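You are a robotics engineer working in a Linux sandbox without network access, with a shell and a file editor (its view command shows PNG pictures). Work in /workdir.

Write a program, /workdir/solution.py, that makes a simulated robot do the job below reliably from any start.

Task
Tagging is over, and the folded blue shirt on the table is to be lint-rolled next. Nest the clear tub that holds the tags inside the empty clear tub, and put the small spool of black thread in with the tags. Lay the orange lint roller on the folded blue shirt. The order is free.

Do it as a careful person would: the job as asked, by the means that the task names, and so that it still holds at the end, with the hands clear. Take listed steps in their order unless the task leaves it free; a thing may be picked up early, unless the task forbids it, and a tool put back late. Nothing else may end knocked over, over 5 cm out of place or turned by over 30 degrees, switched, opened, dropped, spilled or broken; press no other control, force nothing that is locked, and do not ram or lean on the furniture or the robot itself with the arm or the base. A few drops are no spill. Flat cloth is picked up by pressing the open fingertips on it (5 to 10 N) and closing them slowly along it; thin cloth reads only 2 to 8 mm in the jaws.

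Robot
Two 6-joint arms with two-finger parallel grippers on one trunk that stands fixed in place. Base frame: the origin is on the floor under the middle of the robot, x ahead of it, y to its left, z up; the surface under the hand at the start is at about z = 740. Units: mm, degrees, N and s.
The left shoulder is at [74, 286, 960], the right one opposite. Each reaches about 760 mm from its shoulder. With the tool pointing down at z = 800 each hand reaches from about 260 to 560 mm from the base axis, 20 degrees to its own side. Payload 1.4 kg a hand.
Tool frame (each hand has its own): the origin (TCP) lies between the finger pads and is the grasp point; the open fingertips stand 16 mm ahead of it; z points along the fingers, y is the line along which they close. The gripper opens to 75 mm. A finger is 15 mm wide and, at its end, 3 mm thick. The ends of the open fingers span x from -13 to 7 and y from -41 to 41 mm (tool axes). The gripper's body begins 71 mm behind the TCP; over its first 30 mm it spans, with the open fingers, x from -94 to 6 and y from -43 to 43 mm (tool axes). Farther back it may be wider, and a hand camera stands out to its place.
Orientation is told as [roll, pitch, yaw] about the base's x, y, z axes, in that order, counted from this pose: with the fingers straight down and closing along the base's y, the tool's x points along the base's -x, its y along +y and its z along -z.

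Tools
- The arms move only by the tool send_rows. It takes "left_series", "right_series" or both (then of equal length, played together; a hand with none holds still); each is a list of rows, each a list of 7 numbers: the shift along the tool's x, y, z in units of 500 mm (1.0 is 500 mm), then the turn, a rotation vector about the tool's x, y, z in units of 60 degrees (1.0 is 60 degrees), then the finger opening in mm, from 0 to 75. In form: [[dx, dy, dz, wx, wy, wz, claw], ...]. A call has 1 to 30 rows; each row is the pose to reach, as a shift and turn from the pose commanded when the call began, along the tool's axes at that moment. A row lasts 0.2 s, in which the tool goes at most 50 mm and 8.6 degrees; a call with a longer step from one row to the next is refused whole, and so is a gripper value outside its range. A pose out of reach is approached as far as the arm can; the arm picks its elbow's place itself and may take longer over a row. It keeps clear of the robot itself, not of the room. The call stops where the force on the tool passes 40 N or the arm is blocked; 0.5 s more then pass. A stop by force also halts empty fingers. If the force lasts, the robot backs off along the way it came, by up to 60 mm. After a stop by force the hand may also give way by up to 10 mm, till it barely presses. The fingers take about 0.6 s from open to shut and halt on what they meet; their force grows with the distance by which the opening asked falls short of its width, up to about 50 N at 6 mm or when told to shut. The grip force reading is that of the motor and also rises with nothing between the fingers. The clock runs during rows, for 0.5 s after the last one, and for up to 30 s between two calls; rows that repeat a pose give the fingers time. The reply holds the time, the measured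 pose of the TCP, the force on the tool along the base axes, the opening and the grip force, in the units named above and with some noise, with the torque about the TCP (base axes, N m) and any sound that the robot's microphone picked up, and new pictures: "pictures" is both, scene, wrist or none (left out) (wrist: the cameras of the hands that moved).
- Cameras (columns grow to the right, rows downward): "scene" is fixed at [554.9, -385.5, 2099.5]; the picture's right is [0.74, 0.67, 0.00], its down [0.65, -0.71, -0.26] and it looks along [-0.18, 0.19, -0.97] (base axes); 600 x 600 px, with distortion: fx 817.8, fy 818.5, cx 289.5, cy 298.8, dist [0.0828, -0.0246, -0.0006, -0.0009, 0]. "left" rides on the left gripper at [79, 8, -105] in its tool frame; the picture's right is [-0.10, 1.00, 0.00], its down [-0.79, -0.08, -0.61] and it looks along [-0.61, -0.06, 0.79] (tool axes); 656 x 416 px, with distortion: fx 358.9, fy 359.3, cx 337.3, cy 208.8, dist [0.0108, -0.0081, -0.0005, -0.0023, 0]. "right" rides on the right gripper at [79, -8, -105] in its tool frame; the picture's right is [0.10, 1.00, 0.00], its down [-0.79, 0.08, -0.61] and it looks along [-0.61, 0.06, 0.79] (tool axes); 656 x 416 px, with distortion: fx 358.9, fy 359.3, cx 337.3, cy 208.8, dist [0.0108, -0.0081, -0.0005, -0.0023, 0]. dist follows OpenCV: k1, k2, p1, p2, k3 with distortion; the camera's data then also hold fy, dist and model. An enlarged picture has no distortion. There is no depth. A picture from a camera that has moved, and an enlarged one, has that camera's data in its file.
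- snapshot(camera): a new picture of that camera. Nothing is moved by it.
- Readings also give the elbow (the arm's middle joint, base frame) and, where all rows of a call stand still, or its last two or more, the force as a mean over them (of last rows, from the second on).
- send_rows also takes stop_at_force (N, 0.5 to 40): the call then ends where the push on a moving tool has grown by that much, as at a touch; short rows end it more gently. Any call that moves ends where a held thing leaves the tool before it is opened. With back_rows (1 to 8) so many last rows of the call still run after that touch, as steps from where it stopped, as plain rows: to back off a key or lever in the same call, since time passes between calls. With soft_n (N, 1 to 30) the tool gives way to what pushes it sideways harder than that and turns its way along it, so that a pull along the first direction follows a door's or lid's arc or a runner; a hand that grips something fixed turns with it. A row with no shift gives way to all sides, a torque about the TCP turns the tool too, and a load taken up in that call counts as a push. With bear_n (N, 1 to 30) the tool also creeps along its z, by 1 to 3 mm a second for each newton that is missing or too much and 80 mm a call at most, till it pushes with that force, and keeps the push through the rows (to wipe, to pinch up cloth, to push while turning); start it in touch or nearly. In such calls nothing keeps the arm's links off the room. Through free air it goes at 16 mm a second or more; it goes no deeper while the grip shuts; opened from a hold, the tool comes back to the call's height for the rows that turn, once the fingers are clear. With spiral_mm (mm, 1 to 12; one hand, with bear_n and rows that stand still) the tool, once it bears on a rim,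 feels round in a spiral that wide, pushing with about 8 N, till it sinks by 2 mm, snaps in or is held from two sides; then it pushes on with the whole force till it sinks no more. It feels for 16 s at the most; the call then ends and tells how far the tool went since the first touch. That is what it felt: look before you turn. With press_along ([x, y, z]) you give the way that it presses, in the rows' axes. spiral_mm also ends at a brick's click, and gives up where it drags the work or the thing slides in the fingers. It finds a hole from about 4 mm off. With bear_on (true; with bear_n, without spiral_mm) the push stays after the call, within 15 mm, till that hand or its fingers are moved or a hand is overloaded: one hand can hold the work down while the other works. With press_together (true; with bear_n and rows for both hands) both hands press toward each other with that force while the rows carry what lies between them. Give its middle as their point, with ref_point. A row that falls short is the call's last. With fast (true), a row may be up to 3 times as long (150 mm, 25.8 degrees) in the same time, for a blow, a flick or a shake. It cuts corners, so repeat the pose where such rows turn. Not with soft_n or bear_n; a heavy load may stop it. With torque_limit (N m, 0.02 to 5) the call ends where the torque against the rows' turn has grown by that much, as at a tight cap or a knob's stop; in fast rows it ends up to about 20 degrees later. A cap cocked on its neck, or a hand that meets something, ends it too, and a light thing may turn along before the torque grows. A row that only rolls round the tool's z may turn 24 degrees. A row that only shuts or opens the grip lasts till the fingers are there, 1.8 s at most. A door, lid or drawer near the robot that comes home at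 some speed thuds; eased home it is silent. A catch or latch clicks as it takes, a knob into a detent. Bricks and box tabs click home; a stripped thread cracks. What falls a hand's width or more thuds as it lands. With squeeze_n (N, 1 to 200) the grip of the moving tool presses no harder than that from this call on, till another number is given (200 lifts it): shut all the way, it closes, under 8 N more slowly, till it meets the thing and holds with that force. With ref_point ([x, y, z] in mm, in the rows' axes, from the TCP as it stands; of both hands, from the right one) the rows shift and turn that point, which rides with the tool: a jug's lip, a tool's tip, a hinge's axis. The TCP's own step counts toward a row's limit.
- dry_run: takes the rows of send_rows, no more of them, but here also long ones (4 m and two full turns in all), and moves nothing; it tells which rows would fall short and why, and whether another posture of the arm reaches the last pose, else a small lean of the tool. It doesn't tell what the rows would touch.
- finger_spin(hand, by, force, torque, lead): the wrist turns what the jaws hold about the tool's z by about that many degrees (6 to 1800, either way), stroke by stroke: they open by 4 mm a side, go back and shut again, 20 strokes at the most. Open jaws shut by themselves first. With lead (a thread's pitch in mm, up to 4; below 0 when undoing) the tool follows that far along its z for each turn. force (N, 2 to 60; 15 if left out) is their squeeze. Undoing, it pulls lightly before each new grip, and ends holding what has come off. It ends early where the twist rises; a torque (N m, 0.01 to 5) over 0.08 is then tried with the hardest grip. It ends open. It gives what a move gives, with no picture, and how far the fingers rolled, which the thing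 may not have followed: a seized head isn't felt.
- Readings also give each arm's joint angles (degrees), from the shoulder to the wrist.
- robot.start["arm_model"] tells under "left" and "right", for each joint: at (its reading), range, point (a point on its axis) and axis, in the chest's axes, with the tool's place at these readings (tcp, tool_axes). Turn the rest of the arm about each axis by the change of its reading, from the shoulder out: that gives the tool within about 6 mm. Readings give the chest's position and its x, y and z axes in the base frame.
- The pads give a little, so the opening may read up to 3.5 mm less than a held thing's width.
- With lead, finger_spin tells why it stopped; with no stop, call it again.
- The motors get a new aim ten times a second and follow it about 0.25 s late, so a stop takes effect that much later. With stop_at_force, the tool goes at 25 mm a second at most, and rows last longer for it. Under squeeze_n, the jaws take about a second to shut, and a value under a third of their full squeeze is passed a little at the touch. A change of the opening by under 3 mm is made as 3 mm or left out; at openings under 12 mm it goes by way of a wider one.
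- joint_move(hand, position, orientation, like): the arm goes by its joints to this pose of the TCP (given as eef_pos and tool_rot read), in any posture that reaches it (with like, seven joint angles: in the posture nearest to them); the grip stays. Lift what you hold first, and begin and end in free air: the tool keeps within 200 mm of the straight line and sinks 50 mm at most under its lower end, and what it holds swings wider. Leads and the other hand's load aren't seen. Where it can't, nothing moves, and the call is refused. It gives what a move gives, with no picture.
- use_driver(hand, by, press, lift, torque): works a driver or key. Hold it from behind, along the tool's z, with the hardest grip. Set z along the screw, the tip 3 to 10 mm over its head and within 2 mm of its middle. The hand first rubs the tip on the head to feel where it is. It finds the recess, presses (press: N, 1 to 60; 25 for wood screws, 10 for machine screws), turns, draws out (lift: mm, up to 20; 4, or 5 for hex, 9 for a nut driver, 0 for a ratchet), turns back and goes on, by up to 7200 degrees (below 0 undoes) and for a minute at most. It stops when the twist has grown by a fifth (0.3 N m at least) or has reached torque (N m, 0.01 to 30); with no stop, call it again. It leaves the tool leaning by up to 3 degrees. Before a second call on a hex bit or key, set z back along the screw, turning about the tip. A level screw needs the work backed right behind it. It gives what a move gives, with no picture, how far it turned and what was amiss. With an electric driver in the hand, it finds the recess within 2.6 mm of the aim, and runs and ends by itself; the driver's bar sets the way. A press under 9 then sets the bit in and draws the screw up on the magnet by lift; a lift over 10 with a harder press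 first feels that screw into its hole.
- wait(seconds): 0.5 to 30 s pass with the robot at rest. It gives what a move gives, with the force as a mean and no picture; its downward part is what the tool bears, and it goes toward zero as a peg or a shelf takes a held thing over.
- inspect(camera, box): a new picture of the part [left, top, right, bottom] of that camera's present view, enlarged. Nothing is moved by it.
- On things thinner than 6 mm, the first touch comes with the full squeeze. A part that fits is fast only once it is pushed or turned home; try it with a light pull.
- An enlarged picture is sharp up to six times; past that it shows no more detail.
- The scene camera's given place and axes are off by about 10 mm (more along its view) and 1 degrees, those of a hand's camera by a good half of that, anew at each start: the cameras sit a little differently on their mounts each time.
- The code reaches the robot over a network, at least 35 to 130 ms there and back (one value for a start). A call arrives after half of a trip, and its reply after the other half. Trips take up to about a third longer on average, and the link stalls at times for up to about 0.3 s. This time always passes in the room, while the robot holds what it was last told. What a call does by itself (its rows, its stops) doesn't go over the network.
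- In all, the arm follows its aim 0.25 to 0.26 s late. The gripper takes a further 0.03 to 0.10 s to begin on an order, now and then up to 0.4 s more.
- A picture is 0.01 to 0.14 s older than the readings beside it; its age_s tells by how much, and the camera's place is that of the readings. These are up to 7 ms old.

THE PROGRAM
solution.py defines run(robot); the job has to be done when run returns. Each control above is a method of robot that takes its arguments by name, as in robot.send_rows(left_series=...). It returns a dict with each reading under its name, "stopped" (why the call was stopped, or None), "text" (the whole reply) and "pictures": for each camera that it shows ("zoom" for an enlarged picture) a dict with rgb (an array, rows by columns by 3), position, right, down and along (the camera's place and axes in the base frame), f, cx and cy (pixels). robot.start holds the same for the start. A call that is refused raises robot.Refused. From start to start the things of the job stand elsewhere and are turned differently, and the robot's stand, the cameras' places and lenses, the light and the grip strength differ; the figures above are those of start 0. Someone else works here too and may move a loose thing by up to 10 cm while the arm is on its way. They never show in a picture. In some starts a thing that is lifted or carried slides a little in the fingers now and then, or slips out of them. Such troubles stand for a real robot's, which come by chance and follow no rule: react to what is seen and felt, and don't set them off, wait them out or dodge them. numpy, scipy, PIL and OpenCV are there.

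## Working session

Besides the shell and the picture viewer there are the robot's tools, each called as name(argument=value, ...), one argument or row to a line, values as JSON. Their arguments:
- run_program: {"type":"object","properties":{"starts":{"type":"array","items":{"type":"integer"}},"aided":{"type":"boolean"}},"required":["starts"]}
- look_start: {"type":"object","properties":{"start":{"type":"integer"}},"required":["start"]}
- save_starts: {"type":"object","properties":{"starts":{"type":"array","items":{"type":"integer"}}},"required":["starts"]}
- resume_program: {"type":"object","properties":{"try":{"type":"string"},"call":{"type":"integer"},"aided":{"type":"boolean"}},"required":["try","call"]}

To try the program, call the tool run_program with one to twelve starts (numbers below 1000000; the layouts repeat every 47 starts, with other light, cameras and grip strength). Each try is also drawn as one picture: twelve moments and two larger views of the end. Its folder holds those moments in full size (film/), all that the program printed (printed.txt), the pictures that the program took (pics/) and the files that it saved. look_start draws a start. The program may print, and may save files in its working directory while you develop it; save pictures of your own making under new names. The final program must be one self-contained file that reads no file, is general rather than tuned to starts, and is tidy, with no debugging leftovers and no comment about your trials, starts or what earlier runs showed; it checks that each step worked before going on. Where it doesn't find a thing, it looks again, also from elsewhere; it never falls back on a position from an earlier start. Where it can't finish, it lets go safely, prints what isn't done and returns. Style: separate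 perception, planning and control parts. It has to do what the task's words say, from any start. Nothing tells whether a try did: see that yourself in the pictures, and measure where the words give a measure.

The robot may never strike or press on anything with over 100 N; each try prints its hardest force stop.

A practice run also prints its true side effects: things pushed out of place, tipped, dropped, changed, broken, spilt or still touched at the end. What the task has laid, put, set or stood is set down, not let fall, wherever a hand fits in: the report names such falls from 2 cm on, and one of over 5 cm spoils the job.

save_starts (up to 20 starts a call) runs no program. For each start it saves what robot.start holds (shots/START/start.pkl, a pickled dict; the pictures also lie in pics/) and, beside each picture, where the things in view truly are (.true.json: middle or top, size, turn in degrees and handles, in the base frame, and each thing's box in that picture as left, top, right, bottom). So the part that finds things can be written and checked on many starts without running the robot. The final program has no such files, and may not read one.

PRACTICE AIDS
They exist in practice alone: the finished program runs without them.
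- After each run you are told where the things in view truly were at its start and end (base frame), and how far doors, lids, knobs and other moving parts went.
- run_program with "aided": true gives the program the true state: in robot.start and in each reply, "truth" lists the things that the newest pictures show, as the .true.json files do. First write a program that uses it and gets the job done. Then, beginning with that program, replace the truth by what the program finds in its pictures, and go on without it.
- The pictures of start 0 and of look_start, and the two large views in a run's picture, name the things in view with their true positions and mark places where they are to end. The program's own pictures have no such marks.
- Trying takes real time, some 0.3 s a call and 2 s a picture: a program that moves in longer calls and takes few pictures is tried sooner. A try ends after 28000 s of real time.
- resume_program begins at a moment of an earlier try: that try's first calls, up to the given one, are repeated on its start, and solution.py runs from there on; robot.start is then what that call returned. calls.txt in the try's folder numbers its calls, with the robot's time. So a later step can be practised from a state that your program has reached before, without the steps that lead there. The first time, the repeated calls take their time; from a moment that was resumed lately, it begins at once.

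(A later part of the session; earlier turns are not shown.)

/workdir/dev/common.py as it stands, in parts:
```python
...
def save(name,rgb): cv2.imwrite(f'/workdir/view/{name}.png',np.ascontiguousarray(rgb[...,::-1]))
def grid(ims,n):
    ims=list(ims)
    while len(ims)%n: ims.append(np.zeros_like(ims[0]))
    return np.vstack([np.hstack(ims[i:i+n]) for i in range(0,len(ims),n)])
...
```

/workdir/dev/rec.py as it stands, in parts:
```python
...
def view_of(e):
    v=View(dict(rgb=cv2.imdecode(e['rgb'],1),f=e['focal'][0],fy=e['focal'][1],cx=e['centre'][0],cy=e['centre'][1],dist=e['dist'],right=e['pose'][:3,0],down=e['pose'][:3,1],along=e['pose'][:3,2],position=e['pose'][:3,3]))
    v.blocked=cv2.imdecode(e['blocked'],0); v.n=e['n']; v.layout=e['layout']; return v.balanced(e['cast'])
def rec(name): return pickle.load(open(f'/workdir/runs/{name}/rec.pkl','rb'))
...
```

```bash
cd /workdir; cat parts/50_plan.py
```

```text
# ======================================================================================
# Planning: room for the hand
# ======================================================================================

@dataclass
class Block:
    """A prism on a rounded rectangle (half x, half y, corner radius); with a `wall` it is hollow."""
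    pose: np.ndarray
    outline: tuple
    height: float
    wall: float = np.inf

    def distances(self, points):
        """How far the points lie beside the block, and how far above its top."""
        local = transform(inverse(self.pose), points)
        beside = rounded_distance(local[..., 0], local[..., 1], *self.outline)
        return np.maximum(beside, -beside - self.wall), local[..., 2] - self.height


def clearance(points, blocks):
    return min((np.maximum(*block.distances(points)).min() for block in blocks), default=np.inf)


def tub_blocks(pose):
    return [Block(pose, Tub.FLANGE_OUT[:3], Tub.HEIGHT, 12.0)]


def spool_blocks(pose):
    radius, top = (Spool.RADIUS, Spool.HALF) if Spool.stands(pose) else (24.0, Spool.RADIUS)
    return [Block(make_pose(position=pose[:3, 3]), (radius,) * 3, top)]


def roller_blocks(pose):
    parts = ((23.0, (47.0, 59.0, 20.0), 47.0), (110.0, (40.0, 15.0, 2.0), 47.0), (171.0, (22.0, 15.0, 8.0), 30.0))
    return [Block(pose @ flat_pose(x, 0.0, 0.0, 0.0), outline, height) for x, outline, height in parts]


BODIES = {"tag tub": Tub.body(), "empty tub": Tub.body(), "spool": Spool.body(), "roller": Roller.body()}
BLOCKS = {"tag tub": tub_blocks, "empty tub": tub_blocks, "spool": spool_blocks, "roller": roller_blocks}


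def blocks_of(layout, names):
    return [block for name in names if name in layout and name in BLOCKS for block in BLOCKS[name](layout[name])]


HAND_BULK = np.vstack([lattice((50, 25), (43, 21.5), (15, 15)) + [-44, 0, -86],
                       lattice((50, 50), (52, 52), (20, 20)) + [-44, 0, -145],
                       lattice((14, 14), (22, 22), (15, 15)) + [79, 0, -105],
                       lattice((12, 12), (15, 15), (0, 1)) + [38, 0, -96]])


def finger_points(opening):
    return np.vstack([line for side in (-1, 1) for line in finger_lines(opening, side)])


def drawn_back(poses, distance):
    return poses @ make_pose(position=(0.0, 0.0, -distance))


def stand_off(tools):
    """Where the hand takes its last look before a grasp, and where it goes back to after letting go."""
    return drawn_back(tools, 60.0)


# ======================================================================================
# Planning: how each thing is held and where it may go
# ======================================================================================

@dataclass
class Grasp:
    tool: np.ndarray        # the tool's pose in the thing's own frame
    width: float            # of what lies between the pads
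    cost: float = 0.0

    def opening(self):
        return self.width + 24.0

    def holds_at(self, gap):
        return max(1.2, self.width - 9.0) < gap < self.width + 9.0


def tool_pose(position, yaw=0.0, tilt=0.0, lean=0.0, pad=(0.0, 0.0)):
    """A tool pose with the pads' point (x, z) at `position`; `lean` turns about the closing line, `tilt` slants it."""
    rotation = turn([0.0, 0.0, yaw]) @ FINGERS_DOWN @ turn([tilt, 0.0, 0.0]) @ turn([0.0, lean, 0.0])
    return make_pose(rotation, position - rotation @ [pad[0], 0.0, pad[1]])


def lowest_pad_point(lean):
    return FINGER_PAD[np.argmax(FINGER_PAD @ [-np.sin(lean), np.cos(lean)])]


LEANS = rad(np.arange(-40, 41, 8))


def tub_grasps(_):
    """One wall is pinched just under the rim, with the fingers slanted as the wall and its flange are."""
    slant, depth, grasps = rad(13), 11.0, []
    long_walls = [(side, along, 60.3, 58.0, abs(along) / 15) for side in (-90, 90) for along in (0, -15, 15, -30, 30)]
    short_walls = [(side, 0, 87.3, 31.0, 3.0) for side in (0, 180)]
    for (side, along, out, straight, cost), way, lean in itertools.product(long_walls + short_walls, (1, -1), LEANS):
        tips = np.array([along, out - depth * np.sin(slant), Tub.HEIGHT - depth * np.cos(slant)])
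        tool = tool_pose(tips, (1 - way) * np.pi / 2, way * slant, lean, lowest_pad_point(lean))
        fingers = transform(tool, finger_points(0.0))
        if np.abs(fingers[fingers[:, 2] < Tub.HEIGHT + 4.0, 0]).max() < straight:
            grasps.append(Grasp(flat_pose(0.0, 0.0, rad(side), 0.0) @ tool, 5.5, cost + (lean / rad(20)) ** 2))
    return grasps


def spool_grasps(pose):
    if Spool.stands(pose):
        return [Grasp(tool_pose(5.0 * UP, yaw, 0.0, lean, (-3.0, 1.0)), 2 * Spool.RADIUS, (lean / rad(25)) ** 2)
                for yaw, lean in itertools.product(rad(np.arange(0, 360, 15)), LEANS)]
    from_table = inverse(Spool.lying(0.0, 0.0, 0.0, 0.0))
    return [Grasp(from_table @ tool_pose(4.0 * UP, quarter * np.pi / 2, 0.0, lean, lowest_pad_point(lean)),
                  2 * (Spool.HALF if quarter % 2 else Spool.RADIUS), (lean / rad(20)) ** 2 + 2.0 * (quarter % 2))
            for quarter, lean in itertools.product(range(4), LEANS)]


def roller_grasps(_):
    """By the handle if the arm reaches it, else by the fork's band; never by the sticky roll."""
    grasps, yaws = [], (0.0, np.pi)
    for x, yaw, tilt, lean, depth in itertools.product((94.0, 108.0, 124.0), yaws, rad(np.arange(-55, 56, 11)),
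                                                       rad(np.arange(-48, 49, 12)), (8.0, 0.0)):
        cost = (tilt / rad(35)) ** 2 + (lean / rad(30)) ** 2 + (x - 94.0) / 20 + (8.0 - depth) / 8
        grasps.append(Grasp(tool_pose(Roller.on_axis(x, 0.0), yaw, tilt, lean, (-4.0, -depth)), 26.0, cost))
    for index, side, yaw, lean in itertools.product((3, 4, 5, 6), (1, -1), yaws, rad(np.arange(-48, 49, 8))):
        before, at, after = Roller.FORK[index - 1:index + 2] * [1, side]
        tool = tool_pose([*at, 23.0], yaw + np.arctan2(*(after - before)[::-1]), 0.0, lean, lowest_pad_point(lean))
        grasp = Grasp(tool, 5.0, 5.0 + (lean / rad(30)) ** 2)
        fingers = transform(tool, finger_points(grasp.opening()))
        if np.hypot(fingers[:, 0], fingers[:, 2] - Roller.RADIUS).min() > Roller.RADIUS + 4.0:
            grasps.append(grasp)
    return grasps


def resting_pose(name, pose):
    """The thing's pose when it rests at the origin in the way it does now."""
    if name != "spool":
        return np.eye(4)
    return Spool.standing(0.0, 0.0, 0.0) if Spool.stands(pose) else Spool.lying(0.0, 0.0, 0.0, 0.0)


def spool_goals(layout):
    rest = resting_pose("spool", layout["spool"])
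    return [(layout["tag tub"] @ flat_pose(x, y, yaw, Tub.TAGS_Z) @ rest, (x / 10) ** 2 + (y / 20) ** 2)
            for x, y, _ in lattice((14, 14), (36, 18), (0, 1)) for yaw in rad(np.arange(0, 360, 15))]


def tub_goals(layout):
    return [(layout["empty tub"] @ flat_pose(0.0, 0.0, yaw, Tub.NESTED_RISE), 0.0) for yaw in (0.0, np.pi)]


def roller_goals(layout):
    shirt, goals = layout["shirt"], []
    for (x, y, _), yaw in itertools.product(lattice((30, 10), (30, 10), (0, 1)), rad(np.arange(0, 360, 10))):
        pose = flat_pose(*(shirt.middle() + [x, y]), yaw, Shirt.TOP) @ flat_pose(-Roller.MIDDLE, 0.0, 0.0, 0.0)
        depth = shirt.depth_of(transform(pose, Roller.FEET)).min()
        if depth > 12.0:
            goals.append((pose, (max(40.0 - depth, 0.0) / 10) ** 2 + (np.hypot(x, y) / 20) ** 2))
    return goals


def table_goals(name, layout, target, is_bare):
    """Places on the bare table, between the thing and its target, to rest it for another grasp."""
    pose, goals = layout[name], []
    middle, rest = 0.6 * pose[:2, 3] + 0.4 * target, resting_pose(name, pose)
    for (x, y, _), yaw in itertools.product(lattice((160, 40), (160, 40), (0, 1)), rad(np.arange(0, 360, 30))):
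        goal = flat_pose(*(middle + [x, y]), yaw) @ rest
        if is_bare(transform(goal, BODIES[name])):
            goals.append((goal, (np.hypot(x, y) / 80) ** 2))
    return goals


# ======================================================================================
# Planning: moving a thing
# ======================================================================================

@dataclass
class Plan:
    hand: str
    grasp: Grasp
    goal: np.ndarray        # the thing's pose when set down
    path: list              # the tool's poses from above the start to above the goal


class Planner:
    """Chooses hand, grasp, goal and path for one thing among the others."""

    LEAST_MARGIN = 4.0

    def __init__(self, calibration, layout, name, target):
        self.calibration, self.name = calibration, name
        self.target = blocks_of(layout, [target])
        self.others = blocks_of(layout, set(layout) - {name, target})
        self.platform = [Block(calibration.base(), (172.0, 480.0, 1.0), 848.0)]

    def _reach_cost(self, hand, tools):
        """Grows toward the arm's limits; infinite where the tool can't come to these poses and leave them."""
        lifted = tools.copy()
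        lifted[..., 2, 3] += 55.0
        margin = self.calibration.margin(hand, [tools, lifted, stand_off(tools)]).min(axis=0)
        return np.where(margin > self.LEAST_MARGIN, (np.maximum(20.0 - margin, 0.0) / 9) ** 2, np.inf)

    def _hand_fits(self, grasp, thing):
        """Whether the open hand can come straight to its grasp of the thing and touch nothing on the way."""
        tool = thing @ grasp.tool
        tools = np.linspace(tool, stand_off(tool), 4)
        fingers, bulk = placed(tools, finger_points(grasp.opening())), placed(tools, HAND_BULK)
        around = self.others + self.platform
        return (fingers[..., 2].min() > TABLE_Z + 3.0 and bulk[..., 2].min() > TABLE_Z + 18.0
                and clearance(bulk, BLOCKS[self.name](thing) + self.target + around) > 14.0
                and clearance(fingers, around) > 9.0 and clearance(fingers, self.target) > 3.5)

    def hover(self, hand, tool):
        """A pose over the tool's stand-off that is high enough to swing to, or None."""
        near = stand_off(tool)
        lowest = transform(near, np.vstack([HAND_BULK, finger_points(WIDE_OPEN)]))[:, 2].min()
        inward = unit(np.append(self.calibration.kinematics[hand].base - near[:2, 3], 0.0))
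        for distance in (0.0, 25.0, 50.0, 80.0, -30.0):
            pose = shifted(near, max(TABLE_Z + 120.0 - lowest, 20.0) * UP + distance * inward)
            if self.calibration.margin(hand, pose) > self.LEAST_MARGIN:
                return pose
        return None

    def _path(self, hand, grasp, start, goal):
        """Tool poses that carry the thing no higher than it takes to clear what lies near its way."""
        things = np.array([start] + legs(start, goal, 22.0, rad(6.0)))
        tools = things @ grasp.tool
        points = np.concatenate([placed(things, BODIES[self.name]), placed(tools, HAND_BULK),
                                 placed(tools, finger_points(grasp.width))], axis=1)
        lifts = np.maximum(TABLE_Z + 32.0 - points[..., 2].min(axis=1), np.linspace(0.0, 25.0, len(things)))
        for blocks, berth in ((self.others, 35.0), (self.target, 90.0)):
            for beside, above in (block.distances(points) for block in blocks):
                lifts = np.maximum(lifts, np.where(beside < berth, 20.0 - above, 0.0).max(axis=1))
        tools[:, 2, 3] += maximum_filter1d(lifts, 3, mode="nearest")
        joints = self.calibration.kinematics[hand].solve(tools)[0]
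        if (self.calibration.margin(hand, tools).min() > self.LEAST_MARGIN / 2
                and np.abs(np.diff(joints, axis=0)).max() < rad(40)
                and clearance(placed(tools, HAND_BULK), self.platform) > 14.0):
            return list(tools)
        return None

    def lookout(self, hand, grasp, tool, view, camera, points):
        """The pose beside the tool's from which its camera sees most of the points past the load and the fingers."""
        def merit(shift):
            seen = view.sees(view.project(points, shifted(camera, shift)))
            return seen.mean() - np.linalg.norm(shift) / 700.0

        load = np.vstack([HAND_BULK, transform(inverse(grasp.tool), BODIES[self.name])])
        for shift in sorted(lattice((120, 30), (120, 30), (0, 1)), key=merit, reverse=True):
            way = np.linspace(tool, shifted(tool, shift), 5)
            if (self.calibration.margin(hand, way).min() > self.LEAST_MARGIN
                    and clearance(placed(way, load), self.others + self.platform) > 14.0):
                return way[-1]
        return tool

    def _goal_costs(self, hand, grasp, start, goals):
        poses, costs = np.array([pose for pose, _ in goals]), np.array([cost for _, cost in goals])
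        turning = np.arccos(np.clip((np.sum(poses[:, :3, :3] * start[:3, :3], axis=(1, 2)) - 1) / 2, -1.0, 1.0))
        return self._reach_cost(hand, poses @ grasp.tool) + costs + (turning / rad(120)) ** 2

    def free(self, goals):
        """Those goals at which the thing keeps off the others."""
        return [goal for goal in goals if clearance(transform(goal[0], BODIES[self.name]), self.others) > 10.0]

    def delivery(self, hand, grasp, start, goals):
        """The best plan that brings the thing, held by this grasp, to one of the goals; or None."""
        costs = self._goal_costs(hand, grasp, start, goals) if goals else np.zeros(0)
        for index in np.argsort(costs)[:min(25, np.isfinite(costs).sum())]:
            goal = goals[index][0]
            path = self._hand_fits(grasp, goal) and self._path(hand, grasp, start, goal)
            if path and self.hover(hand, goal @ grasp.tool) is not None:
                return Plan(hand, grasp, goal, path)
        return None

    def plans(self, start, grasps, goals, hands=HANDS):
        """Ways to bring the thing from where it rests to one of the goals, the best first."""
        options, tools = [], start @ np.array([grasp.tool for grasp in grasps])
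        for hand in hands if goals else ():
            costs = self._reach_cost(hand, tools) + [grasp.cost for grasp in grasps]
            likely = np.argsort(costs)[:np.isfinite(costs).sum()]
            for index in itertools.islice((index for index in likely if self._hand_fits(grasps[index], start)), 200):
                options.append((costs[index] + self._goal_costs(hand, grasps[index], start, goals).min(), hand, index))
        for cost, hand, index in sorted(options):
            if np.isfinite(cost) and self.hover(hand, tools[index]) is not None:
                plan = self.delivery(hand, grasps[index], start, goals)
                if plan:
                    plan.cost = cost  # dev
                    yield plan
```

```bash
cd /workdir; cat parts/70_job.py; cat dev/tail.py; cat dev/rec.py dev/common.py dev/lib.py
```

```text
# ======================================================================================
# Control: moving one thing
# ======================================================================================

@dataclass(frozen=True)
class Step:
    words: str
    thing: str
    target: str
    squeeze: float
    grasps: object      # from the thing's pose to the ways to hold it
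    goals: object       # from the layout to the poses it may end in, each with a cost
    test: object        # from the layout to whether the step is done

    def can_be_judged(self, layout):
        return self.thing in layout and self.target in layout

    def is_done(self, layout):
        return self.can_be_judged(layout) and self.test(layout)


STEPS = (Step("put the spool in with the tags", "spool", "tag tub", 20.0, spool_grasps, spool_goals, spool_is_with_tags),
         Step("nest the tag tub in the empty tub", "tag tub", "empty tub", 25.0, tub_grasps, tub_goals, tubs_are_nested),
         Step("lay the lint roller on the shirt", "roller", "shirt", 200.0, roller_grasps, roller_goals, roller_is_on_shirt))


class Move:
    """One try at a step: fetch the thing, carry it, set it down, and leave the hand empty and parked."""

    def __init__(self, job, step):
        self.job, self.step, self.layout = job, step, job.layout
        self.arm = self.plan = None
        self.relay = self.holding = self.low = False

    def _planner(self):
        return Planner(self.job.calibration, self.layout, self.step.thing, None if self.relay else self.step.target)

    def _table_goals(self):
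        target = self.layout[self.step.target]
        middle = target.middle() if isinstance(target, Shirt) else target[:2, 3]
        return table_goals(self.step.thing, self.layout, middle, self.job.scene.bare_table(14.0))

    def _plans(self):
        """Direct plans first; then plans that rest the thing where a direct plan exists."""
        start, self.relay = self.layout[self.step.thing], False
        direct, grasps = self._planner(), self.step.grasps(start)
        goals = direct.free(self.step.goals(self.layout))
        yield from direct.plans(start, grasps, goals)
        self.relay = True
        relay = self._planner()
        for plan in itertools.islice(relay.plans(start, grasps, relay.free(self._table_goals())), 30):
            if next(direct.plans(plan.goal, grasps, goals), None):
                yield plan

    def _look(self):
        poses = {name: pose for name, pose in self.layout.items() if name in BODIES}
        return self.arm.look(self.job.scene.table, [transform(pose, BODIES[name]) for name, pose in poses.items()])

    def _is_in_place(self, view, name):
        """Whether the view shows the thing where the layout has it; if it lies elsewhere, the layout is mended."""
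        before = self.layout[name]
        pose = confirm(view, name, before)
        if pose is not None:
            self.layout[name] = pose
            return True
        found = find_things(view, grid_around(before, 260.0), [name], self.layout.get("tag tub"))
        if name in found and gap_between(found[name], before)[0] < 140.0:
            if name == "tag tub" and "spool" in self.layout and spool_is_with_tags(self.layout):
                found.update(find_spool(view, grid_around(found[name], 120.0), found[name]))
            self.layout.update(found)
            return False
        if not self.job.doubt_is_settled(name):
            raise Trouble(f"the {name} isn't seen where it was")
        return True

    def _tool(self):
        return self.layout[self.step.thing] @ self.plan.grasp.tool

    def _hover(self):
        """Takes a hand over the thing, with the first plan that the robot can follow all the way."""
        for self.plan in itertools.islice(self._plans(), 8):
            note("plan", self.step.thing, self.plan.hand, self.relay, self.plan.cost, self.plan.grasp.width, "tilt", np.degrees(np.arccos(min(1, -self._tool()[2, 2]))), self._tool()[:3, 3], self.plan.goal[:3, 3], [pose[2, 3].round() for pose in self.plan.path[::3]])
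            if self.arm is not self.job.arms[self.plan.hand]:
                self.leave()
                self.arm = self.job.arms[self.plan.hand]
            start, end = self._tool(), self.plan.goal @ self.plan.grasp.tool
            self.arm.swing_to(self._planner().hover(self.plan.hand, start))
            path = self.plan.path[::1 + len(self.plan.path) // 20] + self.plan.path[-1:]
            if self.arm.can_follow([stand_off(start), start, *path, end, stand_off(end)]):
                return
        raise Trouble(f"no arm has a way to move the {self.step.thing}")

    def _approach(self):
        """Brings the open hand just before the thing, planning anew whenever that has been moved."""
        for _ in range(4):
            self._rise()
            self._hover()
            if self._is_in_place(self._look(), self.step.thing):
                self.low = True
                self.arm.follow([stand_off(self._tool())], 25.0)
                if self._is_in_place(self._look(), self.step.thing):
                    return
        raise Trouble(f"the {self.step.thing} doesn't stay in place")

    def _check_grip(self):
        note("gap", self.arm.gap(), self.arm.reply[self.arm.hand + "_ft_force"])
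        if not self.plan.grasp.holds_at(self.arm.gap()):
            raise Trouble(f"the {self.step.thing} isn't in the fingers")

    def _take(self):
        self.arm.set_fingers(self.plan.grasp.opening())
        self.arm.move_to(drawn_back(self._tool(), 25.0), 18.0, 4.0)
        self.arm.move_to(self._tool(), 12.0, 2.0)
        self.arm.set_fingers(0.0, squeeze_n=self.step.squeeze)
        self._check_grip()
        self.holding = True
        self.arm.follow([raised(self._tool(), 32.0)], 12.0)
        self._check_grip()

    def _look_at_load(self):
        """A view from the laden hand. A tub is large enough for its slant in the fingers to matter, so it is measured."""
        name, grasp = self.step.thing, self.plan.grasp
        self.layout[name] = self.arm.pose() @ inverse(grasp.tool)
        view = self._look()
        if name == "tag tub":
            fit = Tub.fit_held(view, self.arm.pose() @ inverse(grasp.tool), self.arm.pose())
            change = inverse(grasp.tool) @ inverse(fit.pose) @ self.arm.pose()
            note("held", change[:3, 3], np.degrees(turn_vector(change[:3, :3])), fit.share, fit.in_view)
            if fit.share > 0.5:
                self.plan.grasp = Grasp(inverse(fit.pose) @ self.arm.pose(), grasp.width)
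        self.layout[name] = self.arm.pose() @ inverse(self.plan.grasp.tool)
        load = np.zeros_like(view.blocked)
        fill_hull(view, load, transform(self.layout[name], BODIES[name]))
        view.blocked |= cv2.dilate(load, disc(5))
        return view

    def _deliver(self, goals):
        """Carries the thing to above the best of the goals."""
        planner, grasp = self._planner(), self.plan.grasp
        plan = planner.delivery(self.arm.hand, grasp, self.arm.pose() @ inverse(grasp.tool), planner.free(goals))
        if plan is None:
            raise Trouble(f"the arm has no way on with the {self.step.thing}")
        self.plan = plan
        self.arm.follow(plan.path, 26.0)
        self._check_grip()

    def _look_past_load(self, view):
        """Steps aside till the camera, which gave this view of the load, has the target tub in sight; looks again."""
        tool, rim = self.plan.path[-1], transform(self.layout[self.step.target], Tub.EDGES.points)
        camera = tool @ inverse(self.arm.mount())
        lookout = self._planner().lookout(self.arm.hand, self.plan.grasp, tool, view, camera, rim)
        note("lookout", lookout[:3, 3] - tool[:3, 3])
        if gap_between(lookout, tool)[0] > 1.0 and self.arm.can_follow([lookout]):
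            self.arm.follow([lookout], 26.0)
        return self._look_at_load()

    def _carry(self):
        """Brings the thing over its goal, and follows a tub that has been moved meanwhile."""
        view = self._look_at_load()
        if self.relay or self.step.target == "shirt":
            return self._deliver([(self.plan.goal, 0.0)] if self.relay else self.step.goals(self.layout))
        for _ in range(3):
            self._deliver(self.step.goals(self.layout))
            goal_in_target = inverse(self.layout[self.step.target]) @ self.plan.goal
            if self._is_in_place(self._look_past_load(view), self.step.target):
                return self._deliver([(self.layout[self.step.target] @ goal_in_target, 0.0)] +
                                     [(pose, cost + 5.0) for pose, cost in self.step.goals(self.layout)])
        raise Trouble(f"the {self.step.target} doesn't stay in place")

    def _set_down(self, goal):
        tool = goal @ self.plan.grasp.tool
        height = self.arm.pose()[2, 3] - tool[2, 3]
        self.arm.move_to(raised(tool, min(height, 42.0)), 16.0, 2.5)
        self.arm.follow([raised(tool, -2.0)], 9.0)
        note("down", step_between(tool, self.arm.pose())[:3], self.arm.gap(), self.arm.reply[self.arm.hand + "_ft_force"])
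        self.holding = False
        self.layout[self.step.thing] = goal
        self.arm.set_fingers(self.plan.grasp.opening())

    def _rise(self):
        """Draws the hand back along its fingers and up into free air."""
        if self.low:
            tool = self.arm.pose()
            self.arm.follow([stand_off(tool)], 16.0)
            hover = self._planner().hover(self.arm.hand, tool)
            self.arm.opening = WIDE_OPEN
            self.arm.follow([raised(stand_off(tool), 20.0) if hover is None else hover], 30.0)
            self.low = False

    def _put_aside(self, start):
        """Sets down what the hand still holds: where it came from, or else on bare table."""
        self.relay = True
        self._deliver([(start, 0.0)] + [(pose, cost + 5.0) for pose, cost in self._table_goals()])
        self._set_down(self.plan.goal)

    def _lower_in_place(self):
        held = transform(self.arm.pose() @ inverse(self.plan.grasp.tool), BODIES[self.step.thing])
        self.arm.lower(held[:, 2].min() - TABLE_Z)

    def leave(self):
        if self.arm is not None:
            for action in (self._rise, self.arm.park):
                attempt(action)

    def _let_go(self, start):
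        if self.holding and self.plan.grasp.holds_at(self.arm.gap()) and not attempt(self._put_aside, start):
            if self.plan.grasp.holds_at(self.arm.gap()):
                attempt(self._lower_in_place)
        if self.low and self.arm.opening == 0.0:
            attempt(self.arm.set_fingers, max(self.plan.grasp.opening(), min(self.arm.gap() + 15.0, WIDE_OPEN)))

    def run(self):
        start = None
        try:
            self._approach()
            start = self.layout[self.step.thing]
            self._take()
            self._carry()
            self._set_down(self.plan.goal)
        finally:
            self._let_go(start)
            self.leave()


def attempt(action, *arguments):
    """Runs the action; tells whether it went through without trouble."""
    try:
        action(*arguments)
    except Trouble as trouble:
        print(f"Trouble: {trouble}.")
        return False
    return True


# ======================================================================================
# Control: the job
# ======================================================================================

class Job:
    """Surveys the table, makes a move that is still needed, and surveys again till all is seen to be done."""

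    TRIES = 6

    def __init__(self, robot):
        self.robot = robot
        self.calibration = Calibration({hand: Kinematics(robot.start, hand) for hand in HANDS})
        self.arms = {hand: Arm(robot, hand, self.calibration) for hand in HANDS}
        self.scene = SceneCamera(robot)
        self.layout, self.doubted = {}, {}

    def doubt_is_settled(self, name):
        """Whether a hand failed to see the thing here before, and a survey has shown it here again since."""
        before, self.doubted[name] = self.doubted.get(name), self.layout[name]
        return before is not None and gap_between(before, self.layout[name])[0] < 8.0

    def _views_from_above(self, arm):
        """Located views from poses that together cover the arm's side of the table."""
        for bearing, distance in itertools.product(rad([-10, -45, 25]), (260.0, 400.0)):
            yaw = arm.side * bearing
            position = np.append(arm.kinematics.base + distance * np.array([np.cos(yaw), np.sin(yaw)]), 930.0)
            if attempt(arm.swing_to, self.calibration.base() @ tool_pose(position, yaw)):
                yield arm.look(self.scene.table, [])

    def _calibrate(self, arm):
        arm.locate(View(self.robot.start["pictures"][arm.hand]), self.robot.start, self.scene.table, [])
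        views = self._views_from_above(arm)
        while not arm.is_calibrated() and next(views, None):
            pass
        attempt(arm.park)

    def _missing(self):
        return [name for name in THINGS if name not in self.layout]

    def _search_with(self, arm):
        views = self._views_from_above(arm)
        while self._missing() and (view := next(views, None)):
            area = grid_around(shifted(view.pose, 180.0 * unit(view.pose[:3, 2] * [1, 1, 0])), 300.0)
            self.layout.update(find_things(view, area, self._missing(), self.layout.get("tag tub")))
        attempt(arm.park)

    def survey(self):
        """Finds the things anew: with the scene camera, twice if need be, and then with the hands' cameras."""
        for arm in self.arms.values():
            attempt(arm.park)
        self.layout = self.scene.survey()
        if self._missing():
            self.layout = {**self.layout, **self.scene.survey()}
        for arm in self.arms.values():
            if not arm.is_calibrated():
                self._calibrate(arm)
        for hand in reversed(HANDS):
            self._search_with(self.arms[hand])
        note("layout", {name: (pose.middle(), pose.whole) if name == "shirt" else (inverse(self.calibration.base()) @ pose)[:3, 3] for name, pose in self.layout.items()}, [step.is_done(self.layout) for step in STEPS], view=self.scene.view, layout=self.layout)

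    def undone(self):
        return [step for step in STEPS if not step.is_done(self.layout)]

    def run(self):
        tries = dict.fromkeys(STEPS, 0)
        while True:
            self.survey()
            steps = [step for step in self.undone() if step.can_be_judged(self.layout) and tries[step] < self.TRIES]
            if not steps:
                return
            step = min(steps, key=lambda step: tries[step] // 3)
            tries[step] += 1
            attempt(Move(self, step).run)


def run(robot):
    job = Job(robot)
    try:
        job.run()
    except robot.Refused as refusal:
        print(f"The robot refused a call: {refusal}")
    for step in job.undone():
        print(f"Not done, or not seen to be done: {step.words}.")
    if not job.undone():
        print("The job is done.")


# ---- development only ----
import pickle as _pickle, time as _time, traceback as _traceback
_LOG = []; _ROBOT = [None]; _OUT = [None]
def _fmt(x):
    if isinstance(x, (float, np.floating)): return '%.2f' % x if abs(x) < 3 else '%.1f' % x
    if isinstance(x, np.ndarray): return '[' + ' '.join('%.1f' % v for v in x.ravel()) + ']'
    if isinstance(x, (list, tuple)): return '(' + ' '.join(_fmt(v) for v in x) + ')'
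    if isinstance(x, dict): return '{' + ', '.join(f'{k}: {_fmt(v)}' for k, v in x.items()) + '}'
    return str(x)
def note(*a, view=None, layout=None):
    n = len(_ROBOT[0].calls) if _ROBOT[0] else 0
    print(f'@{n}', *[_fmt(x) for x in a], file=_OUT[0], flush=True)
    if view is not None and _ROBOT[0]:
        _LOG.append(dict(n=n, kind=a[0], rgb=cv2.imencode('.png', view.rgb)[1], pose=view.pose, focal=view.focal, centre=view.centre, dist=view.dist,
                         blocked=cv2.imencode('.png', view.blocked)[1], cast=np.median(np.log(view.rgb[::16, ::16] + 8.0) - view.log_rgb[::16, ::16], axis=(0, 1)),
                         layout=layout and {k: getattr(v, 'outline', v) for k, v in layout.items()}))
class _Rec:
    def __init__(s, r): s.r = r; s.start = r.start; s.Refused = r.Refused; s.calls = []
    def __getattr__(s, n):
        def f(**k):
            out = getattr(s.r, n)(**k)
            s.calls.append((n, k, {key: v for key, v in out.items() if key != 'pictures'})); return out
        return f
_run = run
def run(robot):
    _ROBOT[0] = rec = _Rec(robot); t = _time.time(); _OUT[0] = open('log.txt', 'w')
    try: _run(rec)
    except Exception: print(_traceback.format_exc())
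    finally:
        print('real %.0f s, cpu %.0f s' % (_time.time() - t, _time.process_time())); _pickle.dump((rec.start, rec.calls, _LOG), open('rec.pkl', 'wb'))
import sys,time; sys.path.insert(0,'/workdir/dev')
from common import *
from lib import *
np.set_printoptions(precision=1,suppress=True,linewidth=200)
def draw(im,v,P,c,r=12):
    for p in v.project(P):
        if np.all(np.abs(p)<5000): cv2.circle(im,(int(p[0]*16),int(p[1]*16)),r,c,-1,cv2.LINE_AA,4)
def view_of(e):
    v=View(dict(rgb=cv2.imdecode(e['rgb'],1),f=e['focal'][0],fy=e['focal'][1],cx=e['centre'][0],cy=e['centre'][1],dist=e['dist'],right=e['pose'][:3,0],down=e['pose'][:3,1],along=e['pose'][:3,2],position=e['pose'][:3,3]))
    v.blocked=cv2.imdecode(e['blocked'],0); v.n=e['n']; v.layout=e['layout']; return v.balanced(e['cast'])
def rec(name): return pickle.load(open(f'/workdir/runs/{name}/rec.pkl','rb'))
def crop(v,P,half,size=440,im=None):
    c=v.project(P); s=size/(2*half*float(v.pixels_per_mm(P)))
    return cv2.warpAffine(v.rgb if im is None else im,np.array([[s,0,size/2-s*c[0]],[0,s,size/2-s*c[1]]]),(size,size),flags=cv2.INTER_CUBIC)
import pickle, json, numpy as np, cv2, glob, os
def load(s):
    d=pickle.load(open(f'/workdir/shots/{s}/start.pkl','rb'))
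    return d
def truth(s):
    T={}
    for c in ('scene','left','right'):
        for t in json.load(open(f'/workdir/shots/{s}/pics/000_{c}.true.json'))['things']:
            if 'centre' in t: T.setdefault(t['name'],t)
    return T
def save(name,rgb): cv2.imwrite(f'/workdir/view/{name}.png',np.ascontiguousarray(rgb[...,::-1]))
def grid(ims,n):
    ims=list(ims)
    while len(ims)%n: ims.append(np.zeros_like(ims[0]))
    return np.vstack([np.hstack(ims[i:i+n]) for i in range(0,len(ims),n)])
def truth(s):
    T={}
    for c in ('scene','left','right'):
        for t in json.load(open(f'/workdir/shots/{s}/pics/000_{c}.true.json'))['things']:
            if 'centre' in t: T.setdefault(t['name'],t)
            elif 'top' in t: T.setdefault(t['name'],dict(t,centre=[t['top'][0],t['top'][1],765.]))
    return T
def as_dict(things):
    T={}
    for t in things:
        if 'centre' in t: T[t['name']]=t
    for t in things:
        if 'top' in t: T.setdefault(t['name'],dict(t,centre=[t['top'][0],t['top'][1],765.]))
    return T
import glob
for _f in sorted(glob.glob('/workdir/parts/*.py'))+['/workdir/dev/tail.py']:
    exec(compile(open(_f).read(),_f,'exec'))
```

```bash
cd /workdir; cat dev/t29.py; echo ------; cat dev/t27.py; echo -----; cat dev/t25.py; echo ----; cat dev/t15.py; ls runs; cat runs/009_start1/log.txt | head -80
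```

```text
from rec import *
for name in ('009_start1','009_start2','009_start3','009_start4','008_start0','008_start7'):
    st,calls,LOG=rec(name); e=[e for e in LOG if e['kind']=='layout'][0]; v=view_of(e); T=truth(int(name[9:])); L=[]
    t=time.time()
    for p in Tub.places(v,WORK_AREA)[:3]:
        p=Tub.fit(v,p,12).pose; rim=p[:3,3]+44*UP; ray=(v.pose[:3,3]-rim)/(v.pose[2,3]-rim[2])
        zs=np.arange(-48,49,6.); F=[Tub.match(v,shifted(p,ray*z),2.5) for z in zs]; sc=np.array([f.share for f in F]); k=np.argmax(sc)
        g=fit_edges(v,blur(v.whiteness(),.7),Tub.shape,F[k].pose,UPRIGHT,(2.,1.5,1.5))
        print(name,p[:2,3],'best',zs[k],'%.2f'%sc[k],'v %.2f'%F[k].in_view,'edges %.1f %.2f'%(g.pose[2,3]-740,g.share), np.round(sc[max(k-2,0):k+3]*100)); L.append(p[:2,3])
    d=np.linalg.norm(np.subtract(T['tag tub']['centre'][:2],T['lower plastic tub']['centre'][:2]))
    print('   true dz %.1f'%((1-d/np.linalg.norm(L[0]-L[1]))*(v.pose[2,3]-785)),time.time()-t)
------
from rec import *
V=[]
for name,s in (('009_start1',1),('009_start2',2),('009_start3',3),('009_start4',4),('008_start0',0),('008_start7',7)):
    st,calls,LOG=rec(name); e=[e for e in LOG if e['kind']=='layout'][0]; v=view_of(e); L=e['layout']; T=truth(s)
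    a=np.array([L[n][:2,3] for n in ('tag tub','empty tub','spool') if n in L]); b=np.array([T[m]['centre'][:2] for n,m in (('tag tub','tag tub'),('empty tub','lower plastic tub'),('spool','thread spool')) if n in L])
    A,B=a-a.mean(0),b-b.mean(0); yaw=np.arctan2(np.sum(A[:,0]*B[:,1]-A[:,1]*B[:,0]),np.sum(A*B)); M=flat_pose(0,0,yaw,0); M[:2,3]=b.mean(0)-M[:2,:2]@a.mean(0)
    v.pose=M@v.pose; print(name,M[:2,3],np.degrees(yaw).round(2),(a@M[:2,:2].T+M[:2,3]-b).round(1).ravel())
    l=blur(v.lightness(),2.5); v.g=np.minimum(np.hypot(*np.gradient(l)),.05); V.append(v)
def edges(p):
    x0,x1,h,zt,zb=p; t=np.linspace(0,1,60)[:,None]
    c=lambda a,b: np.array(a)+t*(np.array(b)-np.array(a))
    return np.vstack([c([x1,-h,zt],[x1,h,zt]),c([x1,-h,zb],[x1,h,zb]),c([x0,-h,zt],[x0,h,zt]),c([x0,h,zt],[x1,h,zt]),c([x0,-h,zt],[x1,-h,zt])])
def score(p):
    s=0
    for v in V:
        px=v.project(edges(p)); s+=(sample(v.g,px)*v.sees(px)).sum()
    return -s
from scipy.optimize import differential_evolution
r=differential_evolution(score,[(-200,-80),(110,190),(370,470),(800,900),(740,830)],seed=0,maxiter=120,popsize=25); print(r.x,r.fun)
ims=[]
for v in V[:4]:
    im=v.rgb.copy(); draw(im,v,edges(r.x),(255,0,0),40); ims.append(cv2.resize(im,(650,650),interpolation=cv2.INTER_AREA))
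save('a',grid(ims,2))
-----
from rec import *
import sys
ims=[]
for a in sys.argv[1:]:
    name,ns=a.split(':'); ns=[int(x) for x in ns.split(',')]
    st,calls,LOG=rec(name)
    for e in LOG:
        if e['n'] in ns and e['kind']=='look': ims.append(cv2.putText(view_of(e).rgb.copy(),'%s %d'%(name,e['n']),(5,15),0,.5,(255,255,0)))
save('a',grid(ims,2))
----
import sys,time; sys.path.insert(0,'/workdir/dev')
from exp import *
from common import *
def true_layout(s):
    T=truth(s); L={}
    for n,k in (('tag tub','tag tub'),('empty tub','lower plastic tub')): L[n]=flat_pose(*T[k]['centre'][:2],rad(T[k]['yaw']))
    L['spool']=Spool.standing(*T['thread spool']['centre'][:2]); t=T['lint roller']; L['roller']=flat_pose(*t['centre'][:2],rad(t['yaw']-90))@flat_pose(-86,0,0,0)
    c=np.array(T['folded blue shirt']['centre'][:2]); L['shirt']=Shirt(c+rounded_outline(125,110,15,0,24)[0][:,:2]@turn([0,0,-.35])[:2,:2].T,True)
    return L
STEPS=(('spool','tag tub',spool_grasps,spool_goals),('tag tub','empty tub',tub_grasps,tub_goals),('roller','shirt',roller_grasps,roller_goals))
if __name__=='__main__':
  for s in range(40):
    st=load(s); C=Calibration({h:Kinematics(st,h) for h in HANDS}); L=true_layout(s); line=f'{s:2d}'; t=time.time()
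    for n,tg,gf,goalf in STEPS:
        P=Planner(C,L,n,tg); p=next(P.plans(L[n],gf(L[n]),P.free(goalf(L))),None)
        if p is None: line+=f' | {n[:3]} NONE {L[n][:2,3].round()} {np.degrees(yaw_of(L[n])):.0f}'; continue
        T0=L[n]@p.grasp.tool; T1=p.goal@p.grasp.tool
        line+=f' | {n[:3]} {p.hand[0]} c{p.cost:4.1f} w{p.grasp.width:2.0f} tilt{np.degrees(np.arccos(min(1,-T0[2,2]))):3.0f} m{C.margin(p.hand,T0):3.0f}{C.margin(p.hand,T1):3.0f} turn{np.degrees(gap_between(T0,T1)[1]):4.0f}'
        L[n]=p.goal
    if 'NONE' in line or s in (1,4,7,9,10,14,16,26,31,37,38): print(line,'%.1fs'%(time.time()-t))
003_start0
004_start0
004_start12
004_start3
004_start7
004_start9
005_start0
006_start0
007_start0
008_start0
008_start7
009_start1
009_start2
009_start3
009_start4
@11 tubs (((empty tub) [542.5 264.5] 0.94 1.00) ((tag tub) [500.0 -45.5] 0.93 1.00) ((empty tub tag tub) [500.0 -46.5] 0.82 1.00) ((empty tub) [291.5 -501.5] 0.76 0.31))
@11 spool (([355.5 -75.0 761.3] True 0.97) ([482.4 -2.0 762.0] False 0.59) ([550.1 -44.5 769.3] True 0.56))
@11 roller ([712.5 -210.2] 0.99 0.27)
@11 look left 0.86 [-2.4 -1.8 0.6] 2.70 1
@11 look right 0.76 [2.0 -0.6 5.6] 1.75 1
@11 layout {empty tub: [541.7 268.7 739.2], tag tub: [496.5 -40.9 739.1], spool: [351.7 -69.1 760.2], roller: [707.5 -207.5 739.3], shirt: ([509.7 -437.3] True)} (False False False)
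@11 plan spool right False 0.04 28.0 tilt 0.00 [357.6 -77.1 767.3] [500.0 -45.5 769.3] (838.0 839.0 839.0)
@14 look right 0.87 [1.0 -3.9 -2.8] 0.77 1
@14 confirm spool [-0.1 -0.3 0.0] 0.19 0.92 1.00
@16 look right 0.78 [0.8 -1.3 -0.3] 0.10 1
@16 confirm spool [0.2 -0.1 0.0] 0.13 0.78 1.00
@18   move [-1.4 -0.9 -1.9] 0.36
@19   move [-0.6 -0.7 -1.2] 0.30
@20 gap 24.3 (1.30 0.90 0.60)
@21 gap 24.3 (0.10 -1.30 -2.00)
@22 look right 0.71 [-1.3 0.8 0.1] 0.30 1
@23 gap 24.3 (-10.8 -6.8 -0.90)
@23 lookout [30.0 -30.0 0.0]
@26 look right 0.90 [0.4 0.4 -1.7] 0.06 1
@26 confirm tag tub [-0.5 0.5 0.0] 0.00 0.94 0.69
@27 gap 24.3 (8.8 4.5 -0.40)
@28   move [-3.9 -1.7 -7.4] 0.80
@29   move [0.0 -0.0 -1.4] 0.39
@30 down [-1.4 0.9 -3.5] 24.3 (-0.30 -0.30 1.40)
@43 tubs (((empty tub) [542.5 264.5] 0.94 1.00) ((tag tub) [500.0 -45.5] 0.93 1.00) ((empty tub tag tub) [500.0 -46.5] 0.82 1.00) ((empty tub) [291.5 -501.0] 0.77 0.31))
@43 spool (([498.9 -47.5 769.3] True 0.99) ([482.3 -2.1 762.0] False 0.59) ([550.1 -44.6 769.3] True 0.56))
@43 roller ([712.5 -210.1] 0.98 0.27)
@43 layout {empty tub: [537.9 270.6 739.5], tag tub: [492.4 -39.0 738.2], spool: [491.4 -41.1 767.5], roller: [703.2 -205.7 736.4], shirt: ([509.7 -437.3] True)} (True False False)
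@43 plan tag tub left False 6.5 5.5 tilt 34.3 [411.3 -41.5 796.9] [542.5 264.5 756.0] (867.0 867.0 868.0 868.0 868.0 868.0 868.0)
@46 look left 0.86 [2.8 7.5 -2.5] 1.14 2
@46 confirm tag tub [0.0 0.5 0.0] 0.00 0.95 0.60
@48 look left 0.85 [0.7 0.6 0.0] 0.29 3
@48 confirm tag tub [-2.0 -0.5 0.0] 0.50 0.83 0.54
@50   move [0.8 0.2 -0.1] 0.44
@51   move [0.8 0.1 -0.3] 0.18
@52 gap 4.6 (-1.60 2.70 0.70)
@53 gap 4.6 (-0.60 0.80 -3.4)
@54 look left 0.73 [-0.1 1.2 -1.1] 0.25 3
@54 held [-15.3 0.6 7.9] [-2.3 6.1 -0.2] 0.67 0.42
@55 gap 4.6 (-4.2 5.2 -1.60)
@56   move [-3.2 2.7 -5.0] 0.89
@57   move [-1.0 3.1 -3.0] 0.73
@58   move [-0.8 -0.5 -1.2] 0.34
@59 down [0.2 -2.3 2.0] 4.6 (-1.80 1.00 1.90)
@72 tubs (((empty tub) [542.5 264.5] 0.94 1.00) ((tag tub) [501.5 -57.0] 0.92 0.98) ((empty tub tag tub) [502.0 -57.5] 0.82 0.98) ((empty tub) [291.5 -501.0] 0.77 0.31))
@72 spool (([498.7 -58.3 769.3] True 0.98) ([479.6 -14.2 762.0] False 0.52) ([521.8 -56.9 762.0] False 0.48))
@72 roller ([712.5 -210.1] 0.98 0.27)
@72 layout {empty tub: [537.3 268.4 735.3], tag tub: [492.7 -52.6 736.5], spool: [490.1 -53.9 765.8], roller: [701.9 -208.1 735.1], shirt: ([509.7 -437.3] True)} (True False False)
@72 plan tag tub left False 6.5 5.5 tilt 34.3 [412.7 -56.1 796.9] [542.5 264.5 756.0] (867.0 867.0 868.0 868.0 868.0 868.0 868.0)
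@75 look left 0.84 [-2.3 -1.6 0.9] 0.47 4
@75 confirm tag tub [-0.5 0.0 0.0] 0.50 0.91 0.56
@77 look left 0.85 [1.5 0.2 0.2] 0.13 5
@77 confirm tag tub [-1.0 0.1 0.0] 0.50 0.80 0.56
@77 tubs (((tag tub) [501.5 -58.5] 0.80 0.56) ((empty tub tag tub) [500.5 -58.0] 0.77 0.58))
@89 tubs (((empty tub) [542.5 264.5] 0.94 1.00) ((tag tub) [501.5 -57.0] 0.92 0.98) ((empty tub tag tub) [502.0 -57.5] 0.82 0.98) ((empty tub) [291.5 -501.5] 0.76 0.31))
@89 spool (([498.7 -58.3 769.3] True 0.99) ([479.6 -14.2 762.0] False 0.52) ([521.7 -56.9 762.0] False 0.47))
@89 roller ([712.5 -210.2] 0.98 0.27)
@89 layout {empty tub: [536.7 268.6 734.8], tag tub: [492.4 -52.5 736.3], spool: [489.8 -53.7 765.6], roller: [701.7 -207.8 734.9], shirt: ([509.7 -437.3] True)} (True False False)
@89 plan tag tub left False 6.5 5.5 tilt 34.3 [412.7 -56.1 796.9] [542.5 264.5 756.0] (867.0 867.0 868.0 868.0 868.0 868.0 868.0)
@92 look left 0.86 [-0.2 0.8 -0.5] 0.23 5
@92 confirm tag tub [0.5 -0.0 0.0] 0.00 0.94 0.56
@94 look left 0.86 [1.5 -0.0 0.3] 0.35 5
@94 confirm tag tub [-0.5 0.0 0.0] 0.50 0.87 0.56
@96   move [0.4 1.3 -1.0] 0.38
@97   move [-0.8 -0.5 -0.2] 0.16
@98 gap 4.6 (-0.70 1.00 1.20)
@99 gap 4.6 (-0.50 -0.10 -2.50)
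@100 look left 0.74 [-2.1 -1.7 -1.7] 0.45 5
@100 held [-13.5 0.2 9.5] [-1.3 5.9 -0.1] 0.60 0.41
@101 gap 4.6 (-4.7 4.8 -0.40)
@102   move [-2.5 2.5 -4.1] 1.07
@103   move [-0.2 -1.2 -0.9] 0.28
@104 down [1.0 -2.9 2.2] 4.6 (0.50 0.60 2.30)
@117 tubs (((empty tub) [542.5 264.5] 0.93 1.00) ((tag tub) [505.0 -66.0] 0.93 1.00) ((empty tub tag tub) [505.5 -66.5] 0.84 1.00) ((empty tub) [291.5 -501.5] 0.76 0.31))
@117 spool (([502.5 -66.2 769.3] True 0.98) ([551.8 -61.3 769.3] True 0.53) ([496.5 -23.5 762.0] False 0.42))
@117 roller ([712.5 -210.2] 0.98 0.27)
@117 layout {empty tub: [536.1 268.6 734.5], tag tub: [495.5 -61.5 736.1], spool: [493.2 -61.6 765.5], roller: [701.6 -207.6 734.8], shirt: ([509.7 -437.3] True)} (True False False)
@117 plan roller right False 0.66 26.0 tilt 24.0 [618.3 -217.5 767.4] [593.4 -452.1 744.0] (799.0 800.0 800.0 800.0 800.0)
@120 look right 0.87 [-2.5 -1.2 -0.3] 0.49 1
@120 confirm roller [0.1 1.0 0.0] 0.05 0.82 1.00
```

```bash
cd /workdir/dev; cat > t30.py <<'EOF'
from rec import *
ims=[]
import re
for name,n in (('009_start1',54),('009_start1',100),('009_start4',None),('008_start0',None)):
    st,calls,LOG=rec(name)
    if n is None:
        n=[int(l.split()[0][1:]) for l in open(f'/workdir/runs/{name}/log.txt') if ' held ' in l][0]
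    e=[e for e in LOG if e['n']==n and e['kind']=='look'][0]; v=view_of(e)
    ims.append(cv2.putText(v.rgb.copy(),'%s %d'%(name,e['n']),(5,15),0,.5,(255,255,0)))
save('a',grid(ims,2))
EOF
python3 t30.py; grep -h " held " /workdir/runs/00[89]*/log.txt | head -60
```

```text
@54 held [-15.3 0.6 7.9] [-2.3 6.1 -0.2] 0.67 0.42
@100 held [-13.5 0.2 9.5] [-1.3 5.9 -0.1] 0.60 0.41
@156 held [-15.9 -0.1 8.5] [-1.8 6.1 0.5] 0.66 0.41
@185 held [-12.6 0.0 5.8] [-1.2 6.4 0.5] 0.68 0.41
@214 held [-13.5 0.1 4.7] [-1.0 7.1 0.4] 0.68 0.41
@281 held [-2.8 -0.9 -0.8] [-4.9 -1.1 -0.7] 0.87 0.37
@285 held [-0.3 -0.1 0.0] [-0.1 0.1 0.1] 0.87 0.37
@344 held [4.3 -0.8 -1.6] [-2.6 -1.0 -0.7] 0.91 0.39
@348 held [-1.0 -0.1 0.3] [0.1 0.2 0.2] 0.92 0.38
@60 held [-6.1 -3.4 -12.3] [-6.7 2.3 0.6] 0.15 0.45
@62 held [-1.4 -2.3 -3.7] [-8.8 2.1 1.8] 0.62 0.41
@89 held [7.2 1.3 -6.1] [-5.8 -1.3 -3.6] 0.14 0.45
@91 held [1.4 -2.4 -5.1] [-7.5 1.5 2.1] 0.52 0.42
@166 held [-2.2 -2.5 -4.1] [-3.2 2.0 0.5] 0.71 0.45
@168 held [0.5 -0.2 0.7] [-2.9 1.2 -0.5] 0.76 0.45
@55 held [1.7 -2.3 -4.2] [-1.6 -0.2 -0.4] 0.88 0.43
@59 held [-1.0 1.8 6.3] [3.4 -0.5 -0.6] 0.86 0.42Traceback (most recent call last):
  File "/workdir/dev/t30.py", line 7, in <module>
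    n=[int(l.split()[0][1:]) for l in open(f'/workdir/runs/{name}/log.txt') if ' held ' in l][0]
                                      ~~~~^^^^^^^^^^^^^^^^^^^^^^^^^^^^^^^^^
FileNotFoundError: [Errno 2] No such file or directory: '/workdir/runs/008_start0/log.txt'
```

View /workdir/view/a.png

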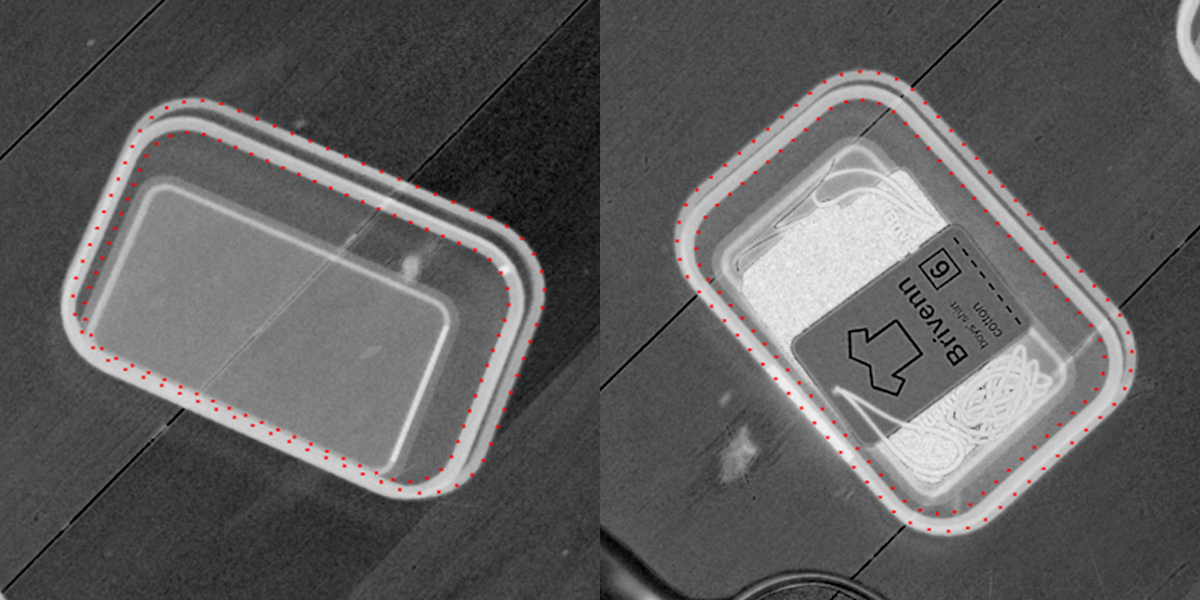

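```bash
cd /workdir/dev; python3 t25.py 009_start1:54,281 009_start3:60,166 009_start4:55,59
```

```text
(no output)
```

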